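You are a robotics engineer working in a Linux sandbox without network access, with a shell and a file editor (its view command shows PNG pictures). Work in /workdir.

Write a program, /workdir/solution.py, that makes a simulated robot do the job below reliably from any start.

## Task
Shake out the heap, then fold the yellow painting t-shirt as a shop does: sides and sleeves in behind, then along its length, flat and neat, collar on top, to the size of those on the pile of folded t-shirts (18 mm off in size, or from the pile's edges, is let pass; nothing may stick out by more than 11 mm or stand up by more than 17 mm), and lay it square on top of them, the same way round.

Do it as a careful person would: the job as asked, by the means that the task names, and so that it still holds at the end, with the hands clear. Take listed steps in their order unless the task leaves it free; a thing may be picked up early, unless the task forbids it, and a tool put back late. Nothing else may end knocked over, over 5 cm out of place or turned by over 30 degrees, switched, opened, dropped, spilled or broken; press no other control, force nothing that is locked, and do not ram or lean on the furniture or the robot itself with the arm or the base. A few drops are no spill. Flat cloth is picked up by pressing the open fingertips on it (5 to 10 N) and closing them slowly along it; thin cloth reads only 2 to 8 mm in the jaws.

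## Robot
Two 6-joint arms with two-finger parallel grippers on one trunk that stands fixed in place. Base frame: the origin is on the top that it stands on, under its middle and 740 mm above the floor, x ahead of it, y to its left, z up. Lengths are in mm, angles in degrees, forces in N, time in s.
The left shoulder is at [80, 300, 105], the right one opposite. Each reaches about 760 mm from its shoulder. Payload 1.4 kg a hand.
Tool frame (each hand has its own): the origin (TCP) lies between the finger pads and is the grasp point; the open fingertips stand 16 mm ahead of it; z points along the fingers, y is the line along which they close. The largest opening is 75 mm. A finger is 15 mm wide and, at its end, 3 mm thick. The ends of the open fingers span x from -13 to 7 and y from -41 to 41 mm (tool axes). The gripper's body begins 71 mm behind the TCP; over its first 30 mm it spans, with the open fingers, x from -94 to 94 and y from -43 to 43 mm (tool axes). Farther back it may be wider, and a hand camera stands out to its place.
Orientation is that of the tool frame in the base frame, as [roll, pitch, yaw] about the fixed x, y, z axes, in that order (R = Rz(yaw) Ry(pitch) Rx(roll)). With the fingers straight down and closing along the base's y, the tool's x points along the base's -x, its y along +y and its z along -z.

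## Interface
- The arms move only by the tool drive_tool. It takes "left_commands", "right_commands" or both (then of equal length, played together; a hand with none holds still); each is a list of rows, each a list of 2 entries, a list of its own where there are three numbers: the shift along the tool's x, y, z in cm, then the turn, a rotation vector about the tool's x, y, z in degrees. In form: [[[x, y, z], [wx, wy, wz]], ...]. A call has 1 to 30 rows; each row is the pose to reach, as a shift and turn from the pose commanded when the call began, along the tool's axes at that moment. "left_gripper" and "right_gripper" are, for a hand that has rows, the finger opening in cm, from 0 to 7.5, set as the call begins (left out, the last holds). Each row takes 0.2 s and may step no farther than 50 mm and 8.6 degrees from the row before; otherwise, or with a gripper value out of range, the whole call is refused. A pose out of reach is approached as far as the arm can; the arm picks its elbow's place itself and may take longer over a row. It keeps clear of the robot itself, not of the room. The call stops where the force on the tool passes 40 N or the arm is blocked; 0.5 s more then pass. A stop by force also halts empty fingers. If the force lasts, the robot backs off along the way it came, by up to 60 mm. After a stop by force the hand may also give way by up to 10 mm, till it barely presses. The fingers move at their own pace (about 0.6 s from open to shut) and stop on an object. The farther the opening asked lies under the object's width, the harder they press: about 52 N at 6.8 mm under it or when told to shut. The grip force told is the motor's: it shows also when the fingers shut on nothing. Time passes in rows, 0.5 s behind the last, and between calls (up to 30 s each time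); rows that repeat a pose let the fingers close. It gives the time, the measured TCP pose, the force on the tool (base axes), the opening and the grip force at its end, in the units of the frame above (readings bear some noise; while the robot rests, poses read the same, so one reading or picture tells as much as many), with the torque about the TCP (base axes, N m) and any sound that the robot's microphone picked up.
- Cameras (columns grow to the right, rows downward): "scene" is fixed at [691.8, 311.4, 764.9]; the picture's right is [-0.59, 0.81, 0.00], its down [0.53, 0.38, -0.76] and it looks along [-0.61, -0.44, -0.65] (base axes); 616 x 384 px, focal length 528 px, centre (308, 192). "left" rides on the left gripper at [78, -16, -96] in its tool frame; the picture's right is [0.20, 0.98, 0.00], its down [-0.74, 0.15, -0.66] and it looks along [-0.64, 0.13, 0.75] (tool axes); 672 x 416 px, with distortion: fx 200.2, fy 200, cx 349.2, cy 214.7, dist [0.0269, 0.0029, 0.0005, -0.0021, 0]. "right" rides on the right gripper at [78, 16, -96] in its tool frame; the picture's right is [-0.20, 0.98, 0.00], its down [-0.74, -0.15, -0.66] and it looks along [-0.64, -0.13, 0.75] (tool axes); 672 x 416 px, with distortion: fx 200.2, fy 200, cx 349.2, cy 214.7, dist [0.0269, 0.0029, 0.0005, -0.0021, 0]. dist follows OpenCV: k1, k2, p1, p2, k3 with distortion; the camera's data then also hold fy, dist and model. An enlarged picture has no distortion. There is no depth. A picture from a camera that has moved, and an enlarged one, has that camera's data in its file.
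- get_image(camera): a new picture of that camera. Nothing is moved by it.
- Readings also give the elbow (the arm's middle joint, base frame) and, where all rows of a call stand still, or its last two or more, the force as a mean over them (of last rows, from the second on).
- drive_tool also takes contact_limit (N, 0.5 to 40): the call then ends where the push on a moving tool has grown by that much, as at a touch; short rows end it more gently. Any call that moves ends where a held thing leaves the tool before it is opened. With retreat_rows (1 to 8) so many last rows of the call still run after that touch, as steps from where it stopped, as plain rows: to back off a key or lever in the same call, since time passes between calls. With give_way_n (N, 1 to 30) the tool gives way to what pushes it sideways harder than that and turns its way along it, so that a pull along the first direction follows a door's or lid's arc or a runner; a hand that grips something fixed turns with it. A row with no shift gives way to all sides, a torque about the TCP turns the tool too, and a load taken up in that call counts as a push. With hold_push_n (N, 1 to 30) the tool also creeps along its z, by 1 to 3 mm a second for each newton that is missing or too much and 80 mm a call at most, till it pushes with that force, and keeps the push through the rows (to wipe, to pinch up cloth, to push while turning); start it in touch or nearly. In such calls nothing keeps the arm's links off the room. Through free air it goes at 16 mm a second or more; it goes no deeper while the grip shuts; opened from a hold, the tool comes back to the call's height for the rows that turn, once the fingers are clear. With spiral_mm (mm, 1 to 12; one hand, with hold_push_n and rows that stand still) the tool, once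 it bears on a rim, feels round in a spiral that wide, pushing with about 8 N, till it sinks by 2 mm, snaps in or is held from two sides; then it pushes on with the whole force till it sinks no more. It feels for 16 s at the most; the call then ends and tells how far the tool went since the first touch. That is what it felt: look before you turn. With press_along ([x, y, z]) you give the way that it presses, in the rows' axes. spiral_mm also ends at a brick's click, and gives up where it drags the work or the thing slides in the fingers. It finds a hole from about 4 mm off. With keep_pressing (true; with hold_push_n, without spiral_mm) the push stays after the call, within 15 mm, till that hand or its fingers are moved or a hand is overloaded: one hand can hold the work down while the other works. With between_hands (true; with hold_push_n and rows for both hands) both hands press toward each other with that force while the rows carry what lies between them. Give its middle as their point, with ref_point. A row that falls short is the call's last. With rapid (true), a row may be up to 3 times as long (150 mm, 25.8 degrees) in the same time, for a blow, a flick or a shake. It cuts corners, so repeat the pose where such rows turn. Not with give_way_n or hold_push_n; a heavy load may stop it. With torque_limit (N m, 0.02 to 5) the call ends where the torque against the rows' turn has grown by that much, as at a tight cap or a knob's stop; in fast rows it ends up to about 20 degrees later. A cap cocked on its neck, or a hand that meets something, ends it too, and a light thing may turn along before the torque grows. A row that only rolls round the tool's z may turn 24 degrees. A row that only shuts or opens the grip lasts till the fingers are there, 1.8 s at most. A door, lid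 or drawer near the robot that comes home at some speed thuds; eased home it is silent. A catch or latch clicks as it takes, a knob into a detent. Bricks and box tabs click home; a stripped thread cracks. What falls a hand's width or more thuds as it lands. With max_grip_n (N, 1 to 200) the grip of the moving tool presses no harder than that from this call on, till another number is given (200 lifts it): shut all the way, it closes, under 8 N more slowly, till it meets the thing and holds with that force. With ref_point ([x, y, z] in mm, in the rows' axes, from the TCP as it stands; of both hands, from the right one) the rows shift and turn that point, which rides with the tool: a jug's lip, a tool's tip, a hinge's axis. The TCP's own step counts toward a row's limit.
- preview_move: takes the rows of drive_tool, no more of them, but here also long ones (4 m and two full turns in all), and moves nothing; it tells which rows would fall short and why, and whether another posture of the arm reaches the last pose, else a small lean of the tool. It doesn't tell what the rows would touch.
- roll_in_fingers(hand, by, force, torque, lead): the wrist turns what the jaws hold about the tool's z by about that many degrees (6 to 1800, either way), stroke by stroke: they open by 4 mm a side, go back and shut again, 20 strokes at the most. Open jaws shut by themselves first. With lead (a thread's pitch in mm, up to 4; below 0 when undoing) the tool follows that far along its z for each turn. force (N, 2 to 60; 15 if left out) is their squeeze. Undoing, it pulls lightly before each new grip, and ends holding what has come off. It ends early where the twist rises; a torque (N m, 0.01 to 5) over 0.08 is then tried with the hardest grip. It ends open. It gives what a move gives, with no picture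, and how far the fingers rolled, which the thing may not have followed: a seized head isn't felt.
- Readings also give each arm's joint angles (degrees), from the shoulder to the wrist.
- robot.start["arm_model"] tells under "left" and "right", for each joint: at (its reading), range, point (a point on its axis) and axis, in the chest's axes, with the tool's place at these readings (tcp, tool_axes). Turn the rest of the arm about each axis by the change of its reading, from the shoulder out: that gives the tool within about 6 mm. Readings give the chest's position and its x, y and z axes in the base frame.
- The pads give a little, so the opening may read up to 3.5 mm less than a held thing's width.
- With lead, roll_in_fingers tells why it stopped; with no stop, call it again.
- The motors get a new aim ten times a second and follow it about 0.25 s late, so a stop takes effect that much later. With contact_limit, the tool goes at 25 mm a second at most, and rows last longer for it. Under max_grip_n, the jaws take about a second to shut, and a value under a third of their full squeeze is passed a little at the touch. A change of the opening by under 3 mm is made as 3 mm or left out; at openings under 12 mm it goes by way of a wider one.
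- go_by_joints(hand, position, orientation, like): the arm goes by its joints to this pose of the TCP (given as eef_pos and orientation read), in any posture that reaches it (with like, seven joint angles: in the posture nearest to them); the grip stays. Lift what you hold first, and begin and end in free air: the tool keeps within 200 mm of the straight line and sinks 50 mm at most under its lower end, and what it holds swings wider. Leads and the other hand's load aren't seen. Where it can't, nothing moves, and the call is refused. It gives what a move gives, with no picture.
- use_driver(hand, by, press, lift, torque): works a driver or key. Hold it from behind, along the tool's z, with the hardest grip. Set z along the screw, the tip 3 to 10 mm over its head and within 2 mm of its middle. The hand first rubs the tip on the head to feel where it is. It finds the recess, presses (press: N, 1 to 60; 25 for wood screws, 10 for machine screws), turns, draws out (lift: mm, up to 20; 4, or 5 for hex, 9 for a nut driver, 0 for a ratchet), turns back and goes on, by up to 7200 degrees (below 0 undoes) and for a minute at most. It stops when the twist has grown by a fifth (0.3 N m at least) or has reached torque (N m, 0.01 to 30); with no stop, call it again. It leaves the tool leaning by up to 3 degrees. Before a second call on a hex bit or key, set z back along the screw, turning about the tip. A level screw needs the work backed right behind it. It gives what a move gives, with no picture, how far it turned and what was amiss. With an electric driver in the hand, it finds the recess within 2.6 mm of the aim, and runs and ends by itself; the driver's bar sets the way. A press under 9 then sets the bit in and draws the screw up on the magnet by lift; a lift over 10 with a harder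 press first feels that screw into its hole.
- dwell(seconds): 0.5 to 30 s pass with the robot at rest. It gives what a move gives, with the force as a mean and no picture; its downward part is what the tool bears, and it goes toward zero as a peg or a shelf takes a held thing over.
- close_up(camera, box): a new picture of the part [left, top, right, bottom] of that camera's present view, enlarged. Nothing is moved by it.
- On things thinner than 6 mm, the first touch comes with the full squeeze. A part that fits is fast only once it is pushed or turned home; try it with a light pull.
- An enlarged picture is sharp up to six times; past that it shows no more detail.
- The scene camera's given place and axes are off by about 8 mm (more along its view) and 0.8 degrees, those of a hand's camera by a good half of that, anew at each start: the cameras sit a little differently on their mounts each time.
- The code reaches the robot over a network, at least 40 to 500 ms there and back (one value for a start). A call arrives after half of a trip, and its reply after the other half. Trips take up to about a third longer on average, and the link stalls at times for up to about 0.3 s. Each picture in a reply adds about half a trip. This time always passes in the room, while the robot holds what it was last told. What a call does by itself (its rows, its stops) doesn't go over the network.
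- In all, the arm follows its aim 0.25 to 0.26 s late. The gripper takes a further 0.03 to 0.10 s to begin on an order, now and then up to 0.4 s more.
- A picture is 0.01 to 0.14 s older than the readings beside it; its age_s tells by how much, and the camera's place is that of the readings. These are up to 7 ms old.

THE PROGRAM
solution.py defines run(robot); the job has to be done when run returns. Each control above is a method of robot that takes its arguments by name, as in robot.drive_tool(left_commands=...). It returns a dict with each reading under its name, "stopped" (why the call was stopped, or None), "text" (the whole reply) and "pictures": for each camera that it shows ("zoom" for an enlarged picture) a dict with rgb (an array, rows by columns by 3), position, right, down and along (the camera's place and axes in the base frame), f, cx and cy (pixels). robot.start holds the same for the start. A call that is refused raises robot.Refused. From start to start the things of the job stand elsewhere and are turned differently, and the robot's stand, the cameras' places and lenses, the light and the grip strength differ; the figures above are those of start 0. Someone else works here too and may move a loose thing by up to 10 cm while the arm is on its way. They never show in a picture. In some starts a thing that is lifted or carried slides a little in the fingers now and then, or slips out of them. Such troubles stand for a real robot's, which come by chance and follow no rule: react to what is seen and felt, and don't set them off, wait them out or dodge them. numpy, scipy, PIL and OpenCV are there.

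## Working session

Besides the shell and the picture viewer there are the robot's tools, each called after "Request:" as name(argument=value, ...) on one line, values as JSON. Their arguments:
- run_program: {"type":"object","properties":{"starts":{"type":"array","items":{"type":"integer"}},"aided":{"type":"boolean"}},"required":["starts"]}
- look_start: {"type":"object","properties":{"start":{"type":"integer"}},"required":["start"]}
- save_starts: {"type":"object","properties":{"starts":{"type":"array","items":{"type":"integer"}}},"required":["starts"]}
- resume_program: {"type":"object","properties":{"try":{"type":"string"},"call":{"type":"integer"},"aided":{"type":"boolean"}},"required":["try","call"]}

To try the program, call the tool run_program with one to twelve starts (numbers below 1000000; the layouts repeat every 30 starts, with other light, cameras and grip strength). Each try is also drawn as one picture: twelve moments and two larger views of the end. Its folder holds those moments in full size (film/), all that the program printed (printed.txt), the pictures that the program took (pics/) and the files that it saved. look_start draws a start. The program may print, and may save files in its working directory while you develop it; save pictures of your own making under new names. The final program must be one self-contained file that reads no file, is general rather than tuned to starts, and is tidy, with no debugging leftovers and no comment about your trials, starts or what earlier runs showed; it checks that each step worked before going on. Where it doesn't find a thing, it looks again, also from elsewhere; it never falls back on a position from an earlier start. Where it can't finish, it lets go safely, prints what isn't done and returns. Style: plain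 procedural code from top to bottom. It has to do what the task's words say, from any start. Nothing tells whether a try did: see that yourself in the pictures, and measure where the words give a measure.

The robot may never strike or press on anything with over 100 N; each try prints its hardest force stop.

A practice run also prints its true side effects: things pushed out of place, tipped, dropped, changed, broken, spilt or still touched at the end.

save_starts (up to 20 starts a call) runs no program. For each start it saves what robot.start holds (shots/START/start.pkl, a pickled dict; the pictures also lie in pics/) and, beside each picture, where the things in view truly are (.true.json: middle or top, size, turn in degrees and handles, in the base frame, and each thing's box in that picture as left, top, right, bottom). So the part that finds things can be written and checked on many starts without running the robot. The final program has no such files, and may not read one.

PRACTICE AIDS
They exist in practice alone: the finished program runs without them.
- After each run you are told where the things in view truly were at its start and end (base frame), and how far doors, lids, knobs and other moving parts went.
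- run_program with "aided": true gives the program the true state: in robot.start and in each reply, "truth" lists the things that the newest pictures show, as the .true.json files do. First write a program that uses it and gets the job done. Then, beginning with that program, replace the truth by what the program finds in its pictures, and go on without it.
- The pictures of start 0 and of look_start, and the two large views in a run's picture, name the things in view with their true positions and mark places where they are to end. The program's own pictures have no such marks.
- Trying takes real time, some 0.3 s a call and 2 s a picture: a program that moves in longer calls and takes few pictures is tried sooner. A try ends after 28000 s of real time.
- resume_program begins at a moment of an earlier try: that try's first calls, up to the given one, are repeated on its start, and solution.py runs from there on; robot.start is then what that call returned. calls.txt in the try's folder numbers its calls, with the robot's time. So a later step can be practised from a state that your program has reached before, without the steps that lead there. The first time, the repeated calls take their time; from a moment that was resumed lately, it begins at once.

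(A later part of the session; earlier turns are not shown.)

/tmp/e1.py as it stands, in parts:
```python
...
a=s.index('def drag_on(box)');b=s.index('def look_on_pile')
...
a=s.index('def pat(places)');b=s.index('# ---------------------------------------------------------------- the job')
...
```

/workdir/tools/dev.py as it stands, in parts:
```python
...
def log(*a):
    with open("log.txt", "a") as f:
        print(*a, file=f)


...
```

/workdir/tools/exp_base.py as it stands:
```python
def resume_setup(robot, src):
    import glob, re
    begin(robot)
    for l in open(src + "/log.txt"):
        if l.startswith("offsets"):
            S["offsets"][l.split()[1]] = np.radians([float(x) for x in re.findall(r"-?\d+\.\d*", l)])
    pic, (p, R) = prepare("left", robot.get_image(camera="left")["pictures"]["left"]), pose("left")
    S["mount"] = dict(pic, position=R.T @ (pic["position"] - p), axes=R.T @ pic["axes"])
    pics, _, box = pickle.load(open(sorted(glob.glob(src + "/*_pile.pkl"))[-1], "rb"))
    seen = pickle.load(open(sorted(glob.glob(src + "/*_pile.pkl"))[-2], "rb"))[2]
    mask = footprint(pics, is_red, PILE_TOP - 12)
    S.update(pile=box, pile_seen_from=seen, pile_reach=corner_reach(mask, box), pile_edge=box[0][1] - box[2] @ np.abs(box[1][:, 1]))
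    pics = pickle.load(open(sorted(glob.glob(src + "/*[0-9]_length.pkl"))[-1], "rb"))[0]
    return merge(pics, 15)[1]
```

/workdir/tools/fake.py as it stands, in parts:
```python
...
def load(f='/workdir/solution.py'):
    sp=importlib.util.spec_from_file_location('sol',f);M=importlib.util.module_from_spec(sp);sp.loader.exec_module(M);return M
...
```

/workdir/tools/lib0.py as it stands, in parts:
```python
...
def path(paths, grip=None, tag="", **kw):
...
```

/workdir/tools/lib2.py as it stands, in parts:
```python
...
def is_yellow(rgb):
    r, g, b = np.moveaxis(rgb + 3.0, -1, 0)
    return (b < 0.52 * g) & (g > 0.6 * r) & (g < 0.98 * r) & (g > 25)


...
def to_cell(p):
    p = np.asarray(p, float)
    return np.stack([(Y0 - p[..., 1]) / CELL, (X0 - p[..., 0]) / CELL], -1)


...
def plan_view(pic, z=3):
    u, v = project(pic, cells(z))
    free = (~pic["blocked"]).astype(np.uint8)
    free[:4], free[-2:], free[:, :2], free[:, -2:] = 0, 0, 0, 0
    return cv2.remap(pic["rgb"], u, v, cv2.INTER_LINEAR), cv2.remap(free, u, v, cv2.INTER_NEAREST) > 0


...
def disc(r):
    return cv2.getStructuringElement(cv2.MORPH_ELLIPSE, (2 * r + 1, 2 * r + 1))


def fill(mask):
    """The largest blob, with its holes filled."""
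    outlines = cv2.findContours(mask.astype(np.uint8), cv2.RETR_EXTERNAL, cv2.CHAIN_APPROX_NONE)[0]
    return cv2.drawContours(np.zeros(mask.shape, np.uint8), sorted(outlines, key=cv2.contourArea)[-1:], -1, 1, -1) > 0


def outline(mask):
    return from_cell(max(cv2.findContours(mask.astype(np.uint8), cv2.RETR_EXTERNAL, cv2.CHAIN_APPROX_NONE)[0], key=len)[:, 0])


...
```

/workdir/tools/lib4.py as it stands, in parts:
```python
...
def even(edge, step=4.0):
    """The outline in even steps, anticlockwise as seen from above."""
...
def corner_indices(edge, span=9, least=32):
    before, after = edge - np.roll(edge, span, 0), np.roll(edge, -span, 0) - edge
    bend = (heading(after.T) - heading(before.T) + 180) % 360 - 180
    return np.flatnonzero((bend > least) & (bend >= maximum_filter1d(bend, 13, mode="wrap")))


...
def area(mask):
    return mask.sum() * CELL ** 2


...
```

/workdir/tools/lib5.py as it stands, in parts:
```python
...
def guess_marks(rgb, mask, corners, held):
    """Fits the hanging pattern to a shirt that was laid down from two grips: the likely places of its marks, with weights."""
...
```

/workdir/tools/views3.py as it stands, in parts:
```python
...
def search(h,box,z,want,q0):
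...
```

View /workdir/view/a.png

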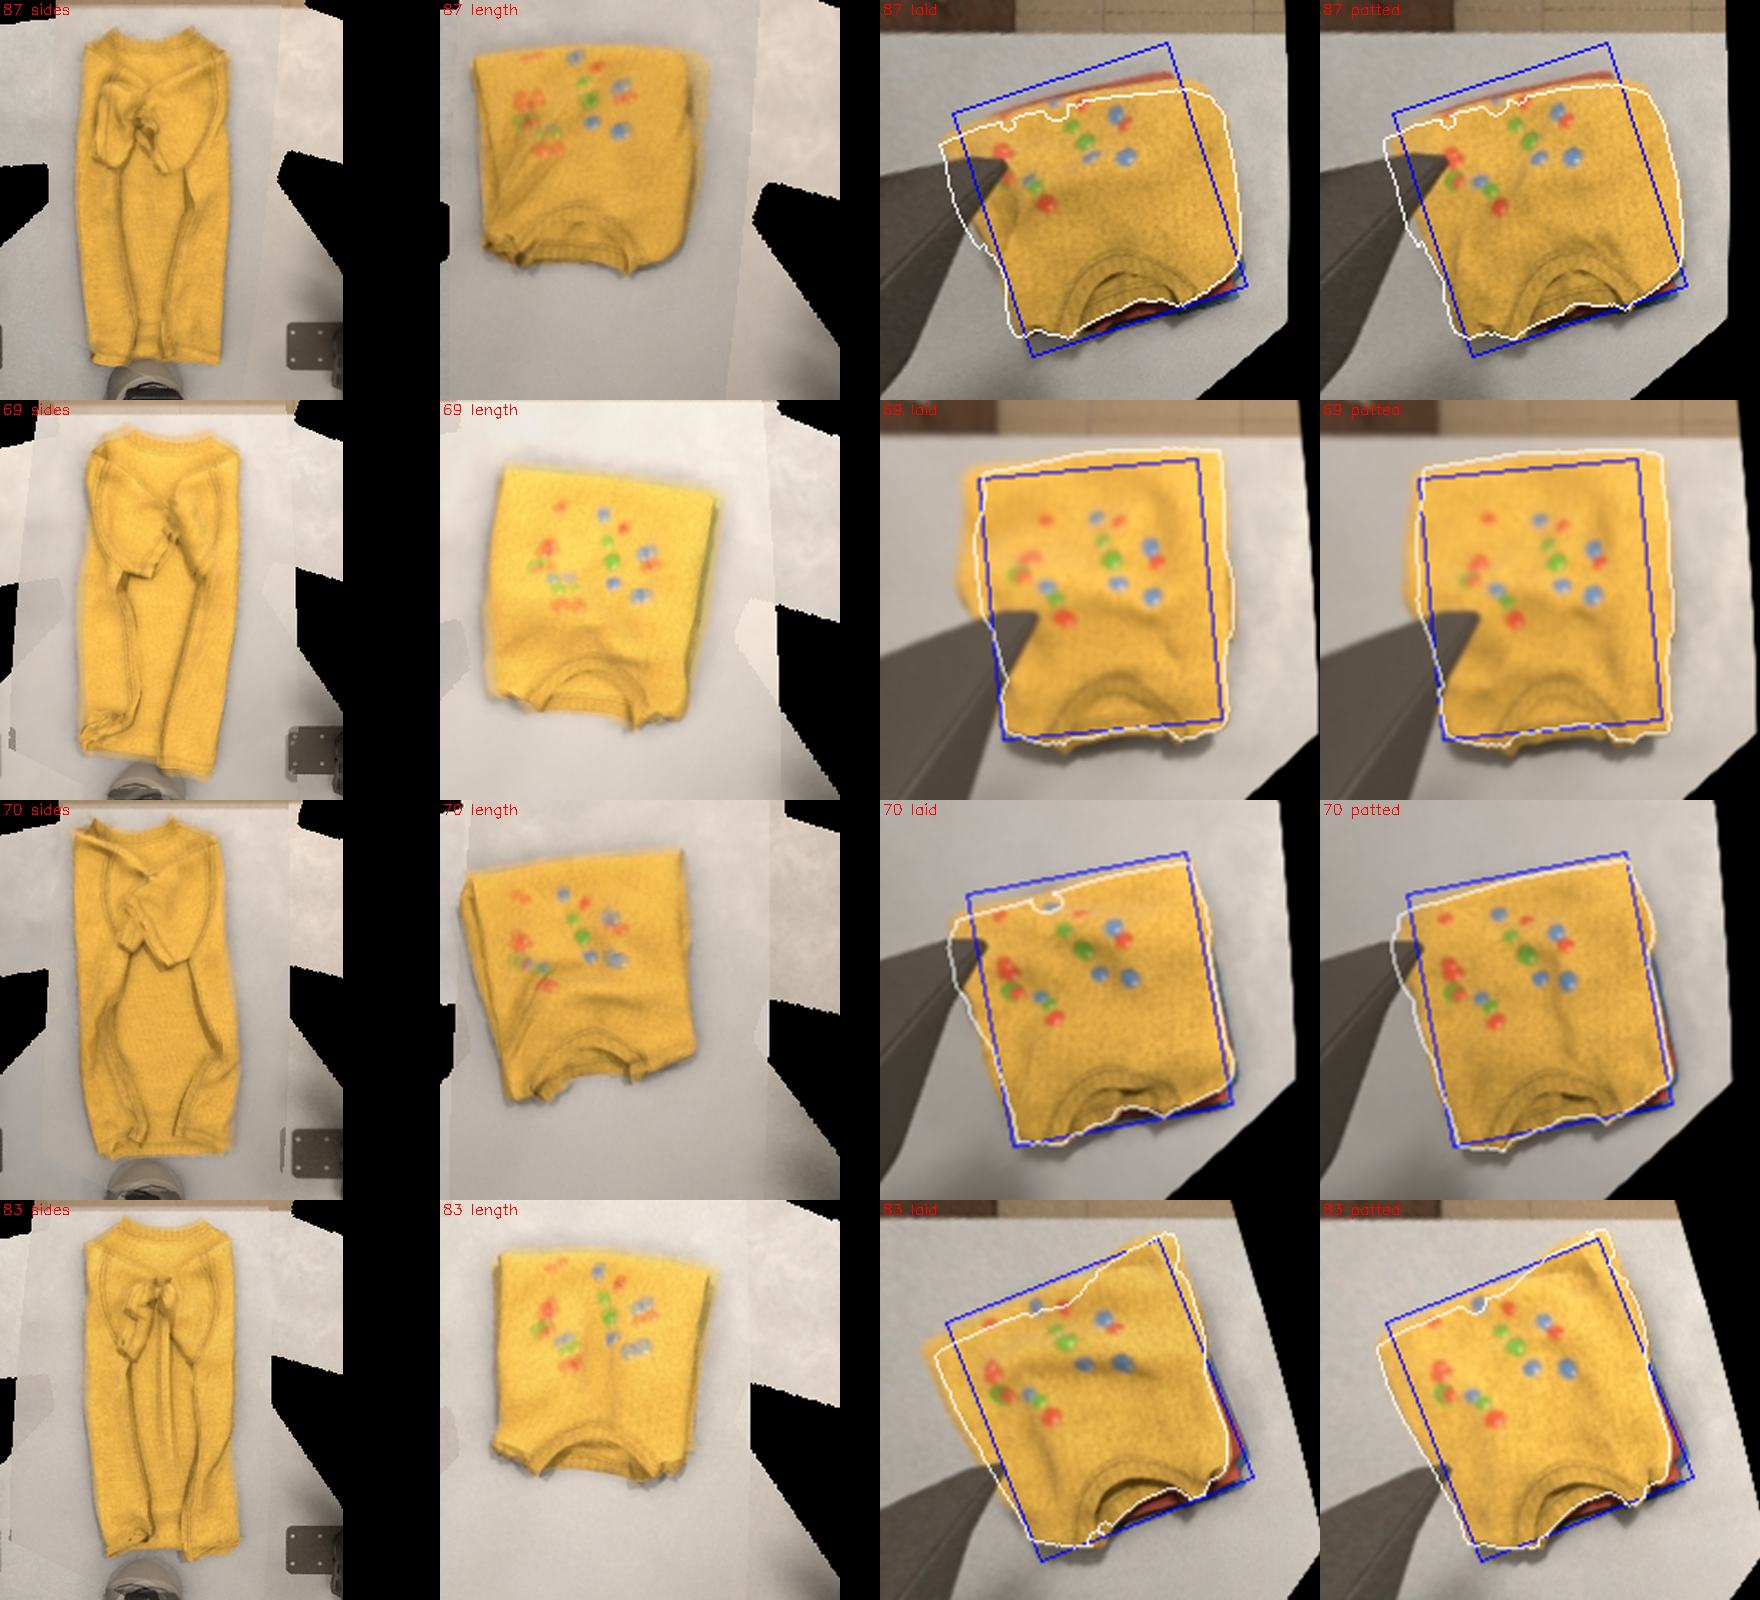

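```bash
cd /workdir && cat > tools/seq.py <<'E'
"""seq.py run starts : plan views with chosen grips (L red, R blue), true hem corners (green), cuffs (magenta)"""
import sys,glob,cv2,numpy as np,os,re
run=sys.argv[1];W=int(os.environ.get('W',270));C=int(os.environ.get('C',7));F=int(os.environ.get('F',0));L=int(os.environ.get('L',99))
def px(p): return (int((660-p[1])/2-150),int((680-p[0])/2-20))
rows=[]
for s in sys.argv[2:]:
    d=glob.glob(f'/workdir/runs/{run}_start{s}')[0];ims=[]
    for part in re.split(r'^VIEW ',open(d+'/log.txt').read(),flags=re.M)[1:]:
        n,name=part.split()[:2]
        if not F<=int(n)<=L: continue
        im=cv2.imread('%s/%02d_%s.png'%(d,int(n),name))
        t=re.search(r'^   T (\[\[.*?\]\])',part,re.M)
        if t:
            for k,c in enumerate(eval(t.group(1))): cv2.circle(im,px(c),5,(0,160,0) if k<2 else (255,0,255),2)
        g=re.search(r'^grips (\S+) (\{.*\})',part,re.M);txt=''
        if g:
            for h,(p,j) in eval(g.group(2)).items():
                w=np.array([np.cos(np.radians(j)),np.sin(np.radians(j))])*18
                cv2.line(im,px(p-w),px(p+w),(0,0,255) if h=='left' else (255,0,0),3)
            txt='hem'+g.group(1)
        h=re.search(r'^half (.*)',part,re.M)
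        if h: txt+=' '+h.group(1)
        if re.search(r'^shift',part,re.M): txt+=' shift'
        im=cv2.resize(im[10:310,20:380],(W,int(W*300/360)),interpolation=cv2.INTER_AREA)
        for y,t in ((11,f'{s} {n} {name}'),(im.shape[0]-4,txt)):
            cv2.putText(im,t,(2,y),0,.42,(0,0,0),3);cv2.putText(im,t,(2,y),0,.42,(255,255,255),1)
        ims.append(im)
    while len(ims)%C: ims.append(ims[0]*0)
    rows+=[np.hstack(ims[i:i+C]) for i in range(0,len(ims),C)]
cv2.imwrite('/workdir/view/a.png',np.vstack(rows))
E
F=4 L=17 python tools/seq.py 031 73 75 76 85
```

```text
(no output)
```

View /workdir/view/a.png

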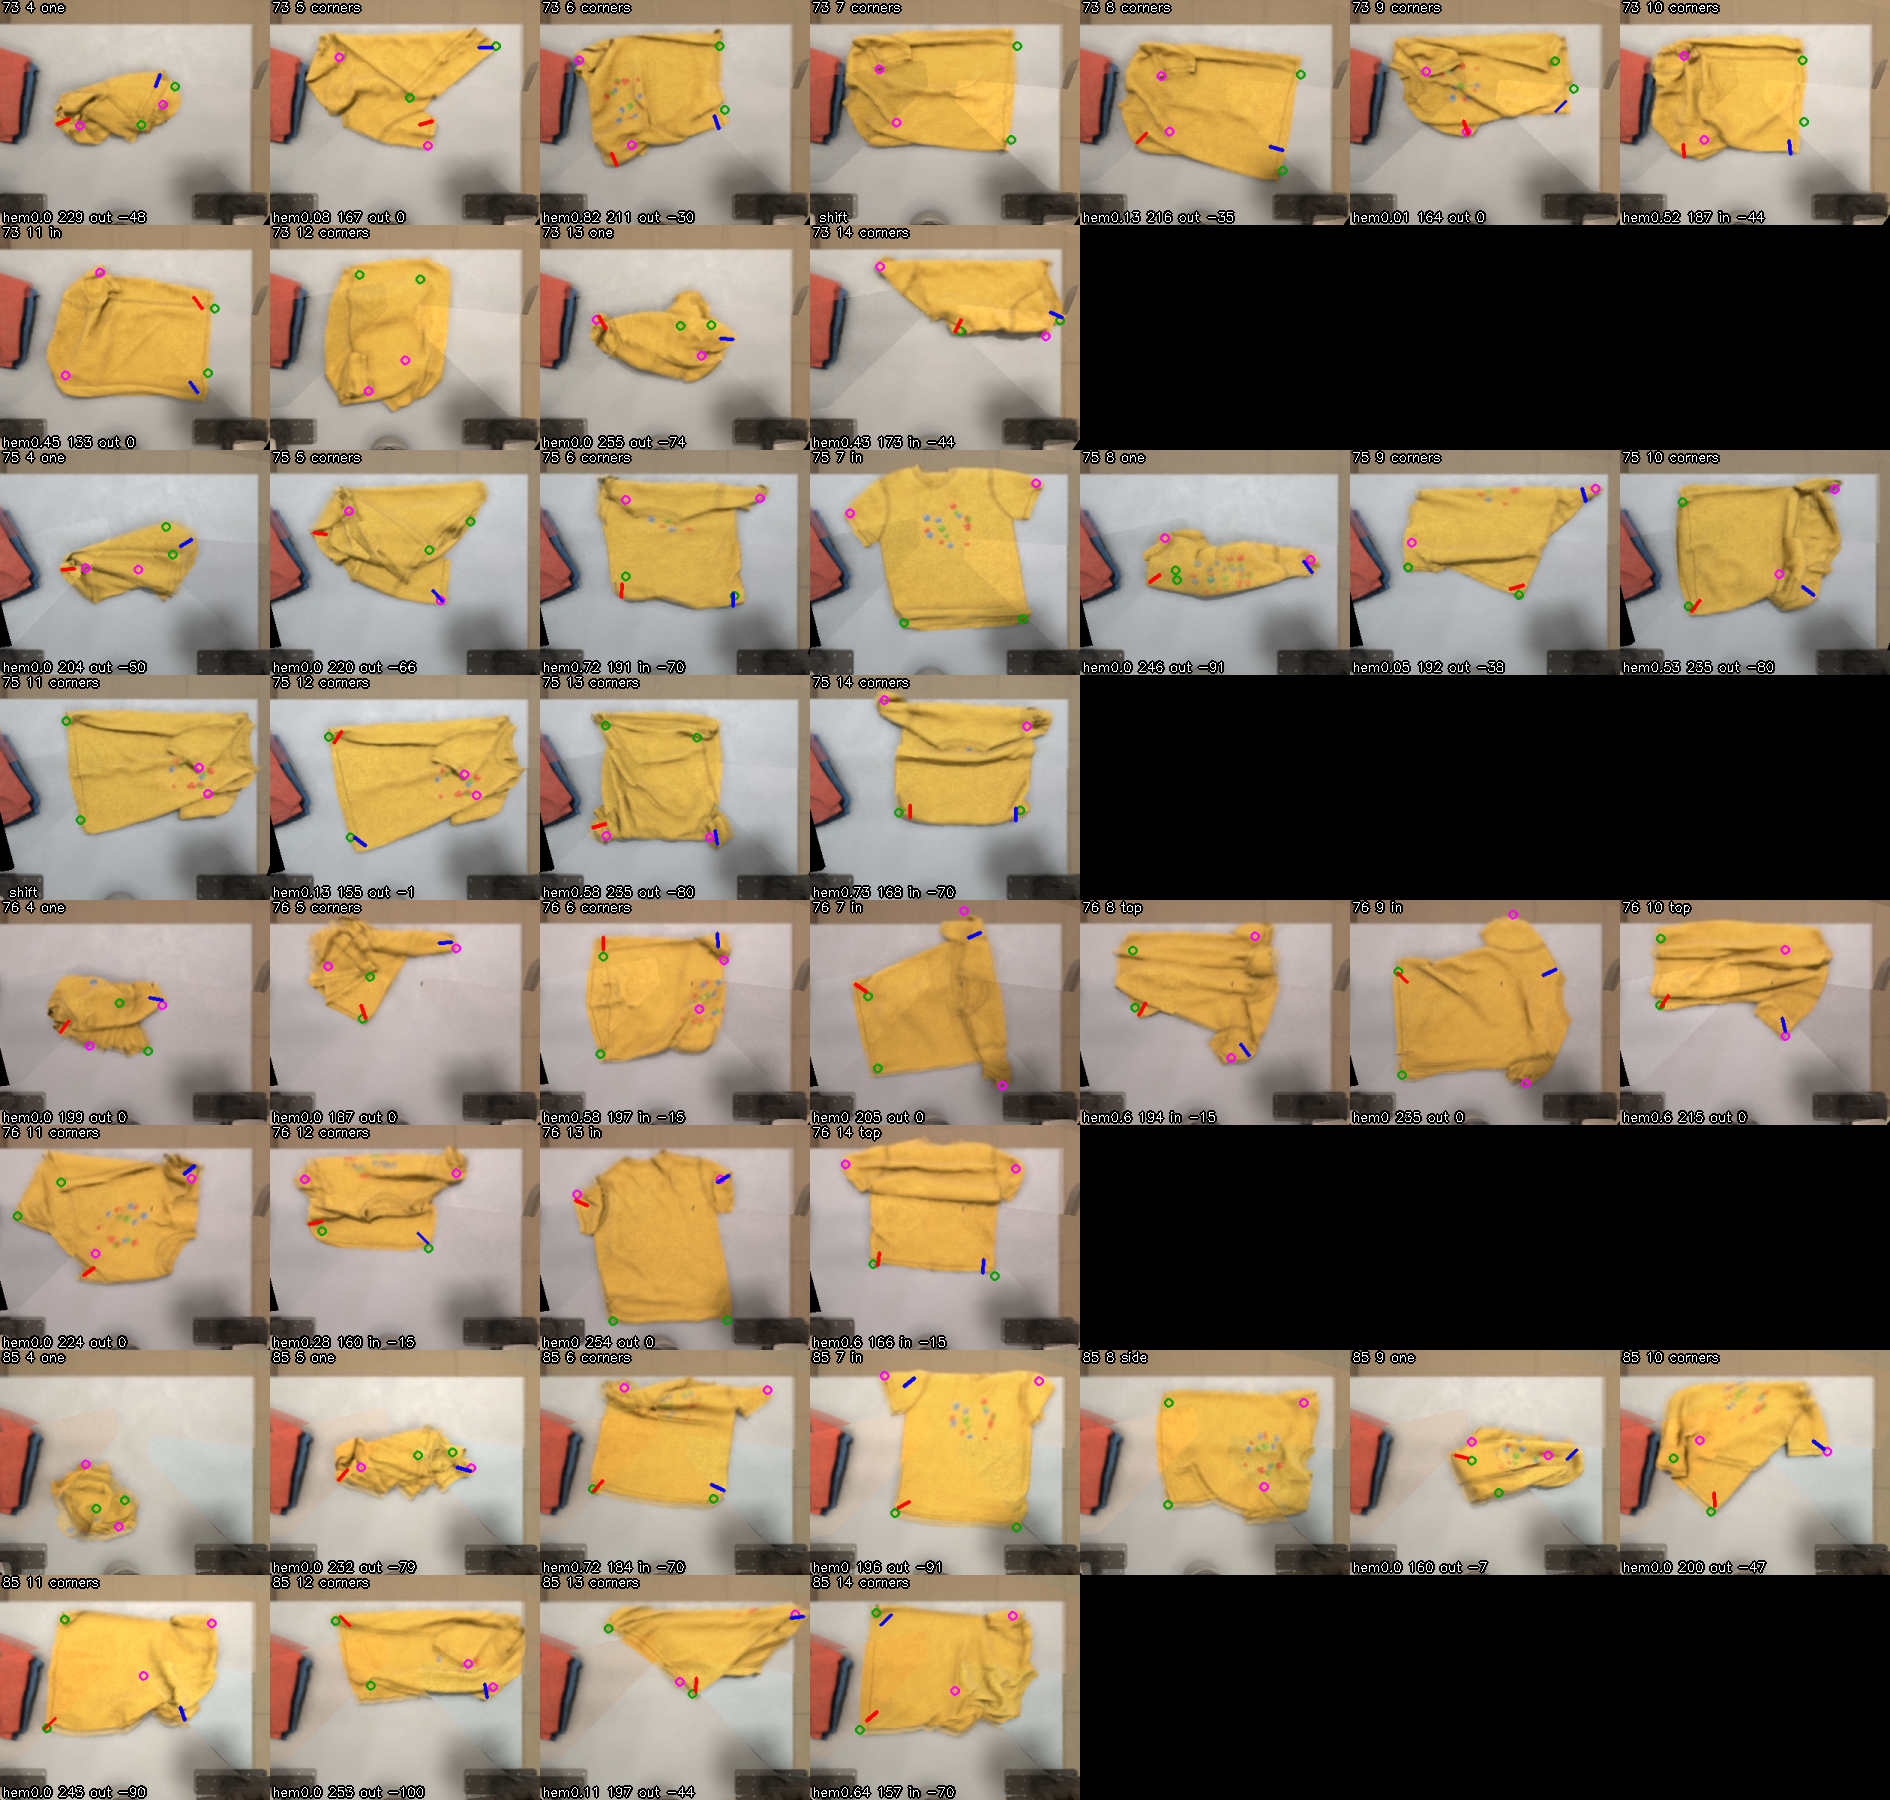

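```bash
cd /workdir && for r in 018 019 020 021 022 023 024 025 026 027 028 031; do echo $r $(ls -d runs/${r}_* 2>/dev/null | wc -l) $(ls runs/${r}_*/[0-9][0-9]_*.pkl 2>/dev/null | wc -l) $(ls runs/${r}_*/[0-9][0-9]_*.pkl 2>/dev/null | sed 's/.*\/[0-9]*_//' | sort | uniq -c | tr -s ' \n' ' '); done; cat tools/data.py | head -40; cat tools/dry.py; ls /tmp/*.py /tmp/*.pkl 2>/dev/null | tr '\n' ' '
```

```text
018 1 5 4 hang.pkl 1 st_pile.pkl
019 1 6 1 flat.pkl 1 raised.pkl 1 st_body.pkl 1 st_length.pkl 1 st_sides.pkl 1 st_slid.pkl
020 1 8 1 body.pkl 1 flat.pkl 1 hang.pkl 1 raised.pkl 1 st_length.pkl 1 st_pile.pkl 1 st_sides.pkl 1 st_slid.pkl
021 12 167 8 body.pkl 1 dropped.pkl 12 heap.pkl 21 in.pkl 15 one.pkl 58 out.pkl 6 raised.pkl 6 side.pkl 8 st_dragged.pkl 8 st_length.pkl 8 st_nudged.pkl 8 st_patted.pkl 8 st_sides.pkl
022 1 0
023 12 193 1 body.pkl 1 dropped.pkl 12 heap.pkl 18 in.pkl 1 length.pkl 39 one.pkl 96 out.pkl 12 pile.pkl 9 side.pkl 1 sides.pkl 1 sleeve.pkl 1 st_length.pkl 1 st_sides.pkl
024 12 0
025 12 200 9 body.pkl 38 corners.pkl 5 dragged.pkl 12 heap.pkl 37 in.pkl 5 length.pkl 15 one.pkl 5 patted.pkl 26 pile.pkl 16 side.pkl 5 sides.pkl 5 sleeve.pkl 5 st_length.pkl 5 st_sides.pkl 12 top.pkl
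026 1 1 1 dragged.pkl
027 1 1 1 dragged.pkl
028 1 1 1 dragged.pkl
031 12 215 5 body.pkl 52 corners.pkl 12 heap.pkl 33 in.pkl 4 laid.pkl 5 length.pkl 20 one.pkl 8 patted.pkl 28 pile.pkl 13 side.pkl 5 sides.pkl 5 sleeve.pkl 5 st_length.pkl 5 st_sides.pkl 15 top.pkl
"""collect plan views with truth into /tmp/views.pkl"""
import sys,glob,pickle,os,numpy as np,cv2
sys.path.insert(0,'/workdir/tools');import fake
M=fake.load()
out=pickle.load(open('/workdir/view/views.pkl','rb')) if os.path.exists('/workdir/view/views.pkl') else {}
for run in sys.argv[1:]:
  for f in sorted(glob.glob('/workdir/runs/%s_start*/[0-9][0-9]_*.pkl'%run)):
    key=f.split('runs/')[1][:-4].replace('_start','/')
    if key in out or not os.path.exists(f[:-4]+'.png'): continue
    d=pickle.load(open(f,'rb'))
    if not isinstance(d,tuple) or len(d)<3: continue
    rgb,mask=M.merge(d[0]);T=[t for t in d[1] or [] if 'yellow' in t['name']]
    out[key]=dict(rgb=rgb,mask=mask,T=T[0] if T else None,held=d[2],extra=d[3:] )
pickle.dump(out,open('/workdir/view/views.pkl','wb'));print(len(out))
"""dry run of the whole job with recorded or drawn pictures"""
import sys,os,pickle,numpy as np,cv2,glob
sys.path.insert(0,'/workdir/tools');import fake
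n=sys.argv[1];os.makedirs(f'/tmp/f_start{n}',exist_ok=True);os.chdir(f'/tmp/f_start{n}');os.system('rm -f *')
M=fake.load();F=fake.Fake(M,int(n)%30);M.S['dry']=1
def L(f):
    d=pickle.load(open('/workdir/runs/'+f+'.pkl','rb'));return (d[3],None) if 'st_' in f else (d[0],d[2])
G=lambda p:[f.split('runs/')[1][:-4] for f in sorted(glob.glob('/workdir/runs/'+p))]
seq=(sys.argv[2:] and sum([G(a) for a in sys.argv[2:]],[]) or [])+G('021_start29/0[1-6]*.pkl')+['021_start29/06_body','021_start29/06_body','021_start29/07_st_sides','021_start29/09_st_length']
state=dict(k=0);c,ang=pickle.load(open('/tmp/piles.pkl','rb'))[int(n)%30]
p0,R0=np.array(F.start['left_eef_pos']),M.Rot.from_euler('xyz',F.start['left_orientation'],degrees=True).as_matrix()
def photo(h):
    q=M.joints(h)
    for Q in (M.OVERVIEW,M.CLOSE):
        if np.abs(q-Q[h]).max()<5 and np.abs(M.joints('right')-Q['right']).max()<5:
            k=state['k'];state['k']+=h=='right';pics,held=L(seq[min(k,len(seq)-1)])
            if held: M.S['held']=held
            if h=='left': M.log('## picture',seq[min(k,len(seq)-1)])
            return pics[h=='right']
    pic=M.prepare(h,F.start['pictures'][h]);p,R=M.pose(h)
    pic=dict(pic,position=p+R@R0.T@(pic['position']-p0),axes=R@R0.T@pic['axes'],rgb=np.full((416,672,3),150,np.uint8))
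    if h=='left':
        yellow=M.S.get('dragged')
        t=np.linspace(-1,1,20);e=np.vstack([np.c_[t,0*t+1],np.c_[0*t+1,-t],np.c_[-t,0*t-1],np.c_[0*t-1,t]])*([107.5,122] if not yellow else [100,106])
        u,v=M.project(pic,np.c_[c+e@[M.way(ang+90),M.way(ang)],np.full(80,57 if yellow else 32)])
        cv2.fillPoly(pic['rgb'],[np.int32(np.round(np.c_[u,v]))],(220,170,60) if yellow else (190,70,60))
    return pic
M.photo=photo
d=M.carry
def drag(*a): r=d(*a);M.S['dragged']=1;return r
M.carry=drag
so=M.spread_out
def spread(g,*a):
    r=so(g,*a);k=seq[min(state['k'],len(seq)-1)].split('_')[-1];return k if k in('in','out') else 'out' if k=='side' else r
M.spread_out=spread
M.run(F);print(n,'clock',F.r['clock'],c,ang)
/tmp/a.py /tmp/dryx.py /tmp/e1.py /tmp/e2.py /tmp/e3.py /tmp/hg.py /tmp/hr.py /tmp/hr2.py /tmp/hv.py /tmp/hz.py /tmp/ln.py /tmp/p1.py /tmp/pairs.pkl /tmp/piles.pkl /tmp/pp.py /tmp/pq.py /tmp/pq2.py /tmp/pv2.py /tmp/pv3.py /tmp/pv4.py /tmp/r1.py /tmp/r2.py /tmp/r3.py /tmp/r4.py /tmp/reach.py /tmp/reg.py /tmp/rr.py /tmp/rr2.py /tmp/rr3.py /tmp/rr4.py /tmp/sd.py /tmp/sd2.py /tmp/sd3.py /tmp/sg.py /tmp/sl.py /tmp/sub.py /tmp/t.py /tmp/t1.py /tmp/t2.py /tmp/t3.py /tmp/t4.py /tmp/t5.py /tmp/terms.pkl /tmp/v1.py /tmp/v2.py /tmp/v3.py /tmp/v4.py /tmp/v5.py /tmp/v6.py 
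```

```bash
cd /workdir && python tools/data.py 021 023 025 031 && cat > /tmp/h1.py <<'E'
import sys,pickle,numpy as np,cv2
sys.path.insert(0,'/workdir/tools');import fake
M=fake.load()
ims=[]
for f in ['031_start75/11_corners','031_start73/07_corners','031_start76/06_corners','031_start85/11_corners','031_start69/05_corners','031_start68/06_corners']:
    pics=pickle.load(open('/workdir/runs/'+f+'.pkl','rb'))[0]
    r=[]
    for p in pics:
        rgb,free=M.plan_view(p,3)
        g=np.log(rgb[...,0].astype(np.float32)+10)
        d=g-cv2.GaussianBlur(g,(0,0),4)
        r.append(np.uint8(np.clip(128+d*900,0,255))[40:300,190:500])
    ims.append(np.hstack(r))
cv2.imwrite('/workdir/view/a.png',cv2.resize(np.vstack([np.hstack(ims[i:i+2]) for i in (0,2,4)]),None,fx=1.5,fy=1.5,interpolation=cv2.INTER_CUBIC))
E
python /tmp/h1.py
```

```text
835
```

View /workdir/view/a.png

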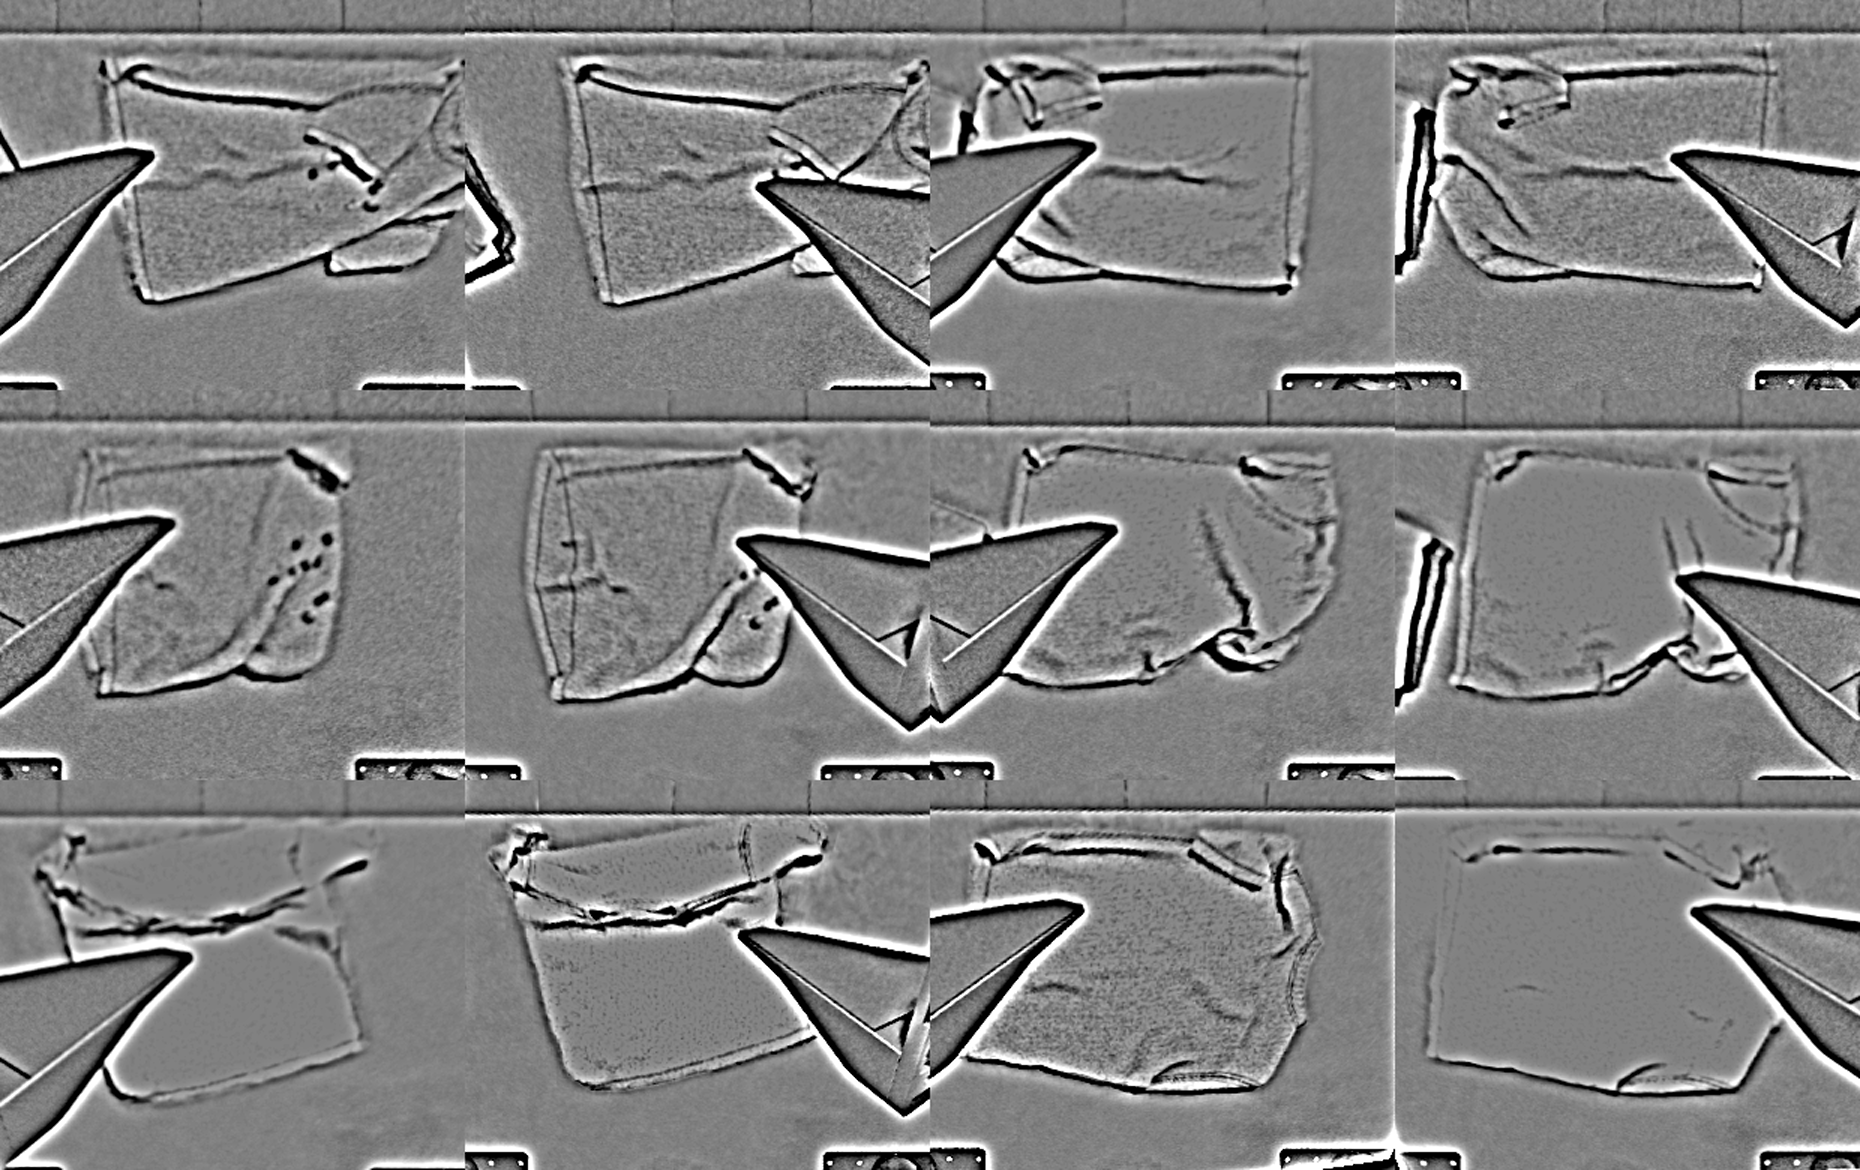

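```bash
cd /workdir && sed -i 's/rgb\[...,0\].astype(np.float32)+10/rgb[...,1].astype(np.float32)+10/' /tmp/h1.py && python /tmp/h1.py
```

```text
(no output)
```

View /workdir/view/a.png

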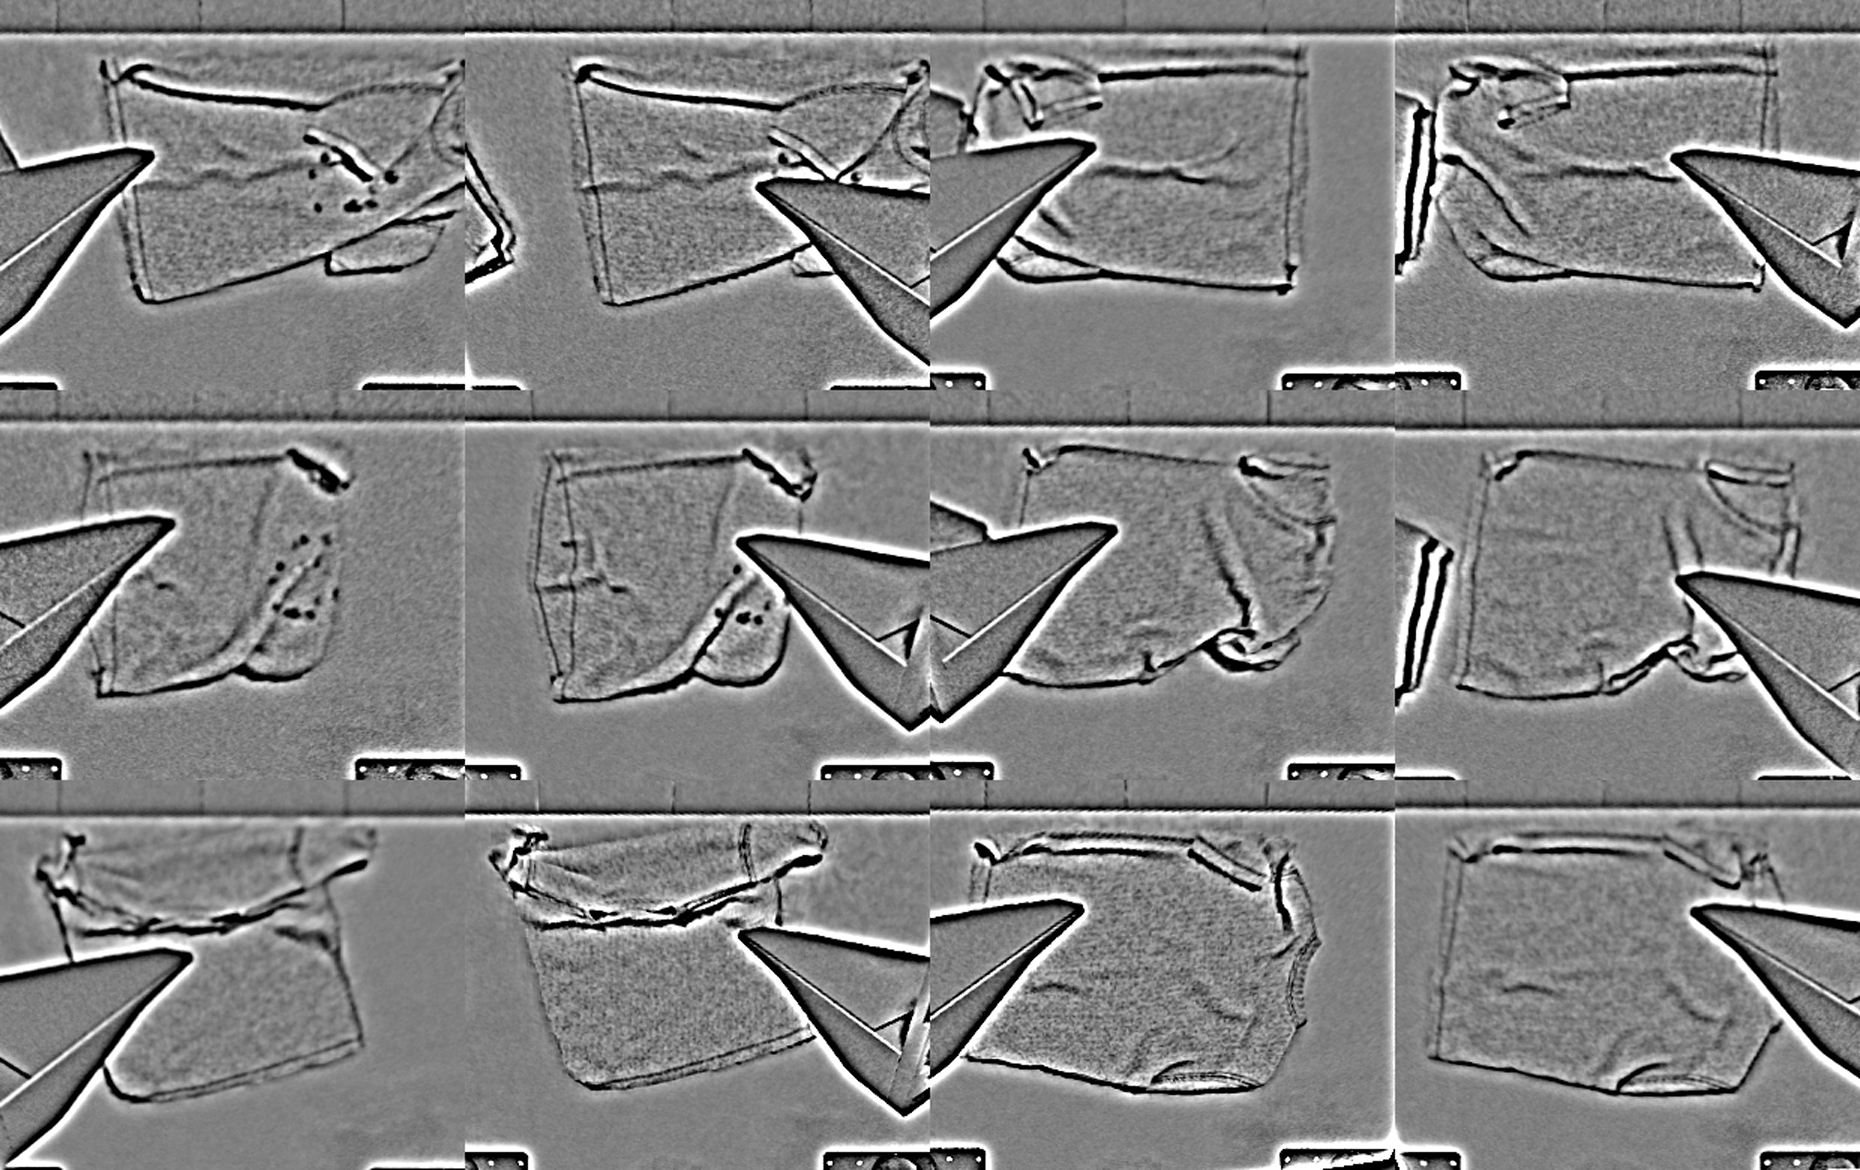

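```bash
cd /workdir && cat > /tmp/h2.py <<'E'
import sys,pickle,numpy as np,cv2,glob
sys.path.insert(0,'/workdir/tools');import fake
M=fake.load()
from scipy.ndimage import gaussian_filter1d
V=pickle.load(open('/workdir/view/views.pkl','rb'))
out={}
for k,v in V.items():
    if k[:3] not in('021','023','025','031') or k.split('_')[-1] not in('out','corners','side','top','in','one','dropped') or v['T'] is None or M.area(v['mask'])<30000: continue
    run,rest=k.split('/',1)
    pics=pickle.load(open('/workdir/runs/%s_start%s.pkl'%(run,rest),'rb'))[0]
    views=[M.plan_view(p,3) for p in pics]
    rgb,mask=v['rgb'],v['mask']
    edge=M.even(M.outline(mask))
    corners=edge[M.corner_indices(edge,9,35)]
    hull=cv2.approxPolyDP(cv2.convexHull(edge.astype(np.float32)),12,True)[:,0]
    corners=np.array(list(corners)+[p for p in hull if not any(np.linalg.norm(p-c)<40 for c in corners)],float)
    gm=M.guess_marks(rgb,mask,corners,v['held']) if len(v['held'])==2 else None
    out[k]=dict(v,views=views,corners=corners,gm=gm)
pickle.dump(out,open('/tmp/hemdata.pkl','wb'));print(len(out))
E
time python /tmp/h2.py
```

```text
510
real	6m26.963s
user	6m17.549s
sys	0m6.986s
```

```bash
cd /workdir && cat > /tmp/h3.py <<'E'
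import sys,pickle,numpy as np,cv2,glob
sys.path.insert(0,'/workdir/tools');import fake
M=fake.load()
from scipy.ndimage import gaussian_filter1d
D=pickle.load(open('/tmp/hemdata.pkl','rb'))
def strips(view):
    rgb,free=view
    own=M.fill(M.is_yellow(rgb.astype(float))&free)
    if M.area(own)<10000: return None
    edge=gaussian_filter1d(M.even(M.outline(own)),2.5,axis=0,mode='wrap')
    t=np.roll(edge,-4,0)-np.roll(edge,4,0);t/=np.linalg.norm(t,axis=1)[:,None]+1e-9
    grid=np.float32(M.to_cell(edge[:,None]+np.arange(0,90,2)[:,None]*np.c_[-t[:,1],t[:,0]][:,None]))
    g=cv2.remap(np.log(rgb[...,1]+np.float32(10)),grid,None,cv2.INTER_LINEAR)
    inside=cv2.remap(np.uint8(own),grid,None,cv2.INTER_NEAREST)
    real=cv2.remap(cv2.erode(np.uint8(free),M.disc(3)),grid[:,:1],None,cv2.INTER_NEAREST)[:,0]>0
    return edge,g,inside,real
if __name__=='__main__':
    rows=[]
    ks=[k for k in D if k[:3]=='031' and k.split('_')[-1] in('corners','side','top')][::3]
    for k in ks:
        v=D[k];T=np.array(v['T']['own_corners'])[:,:2]
        r=[]
        for view in v['views']:
            edge,g,inside,real=strips(view)
            g=gaussian_filter1d(g,2,axis=0,mode='wrap')
            ridge=np.minimum(np.roll(g,3,1),np.roll(g,-3,1))-g
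            im=np.uint8(np.clip(ridge*2000,0,255)).T;im=np.dstack([im]*3)
            im[:3,~real]=(0,0,255)
            for c in T[:2]:
                d=np.linalg.norm(edge-c,axis=1)
                if d.min()<50: im[:,d.argmin()]=(0,255,0)
            c=np.zeros((48,470,3),np.uint8);c[:45,:min(470,im.shape[1])]=im[:,:470];r.append(c)
        rows.append(np.hstack(r))
    cv2.imwrite('/workdir/view/a.png',cv2.resize(np.vstack(rows),None,fx=1.7,fy=1.3))
E
python /tmp/h3.py
```

```text
(no output)
```

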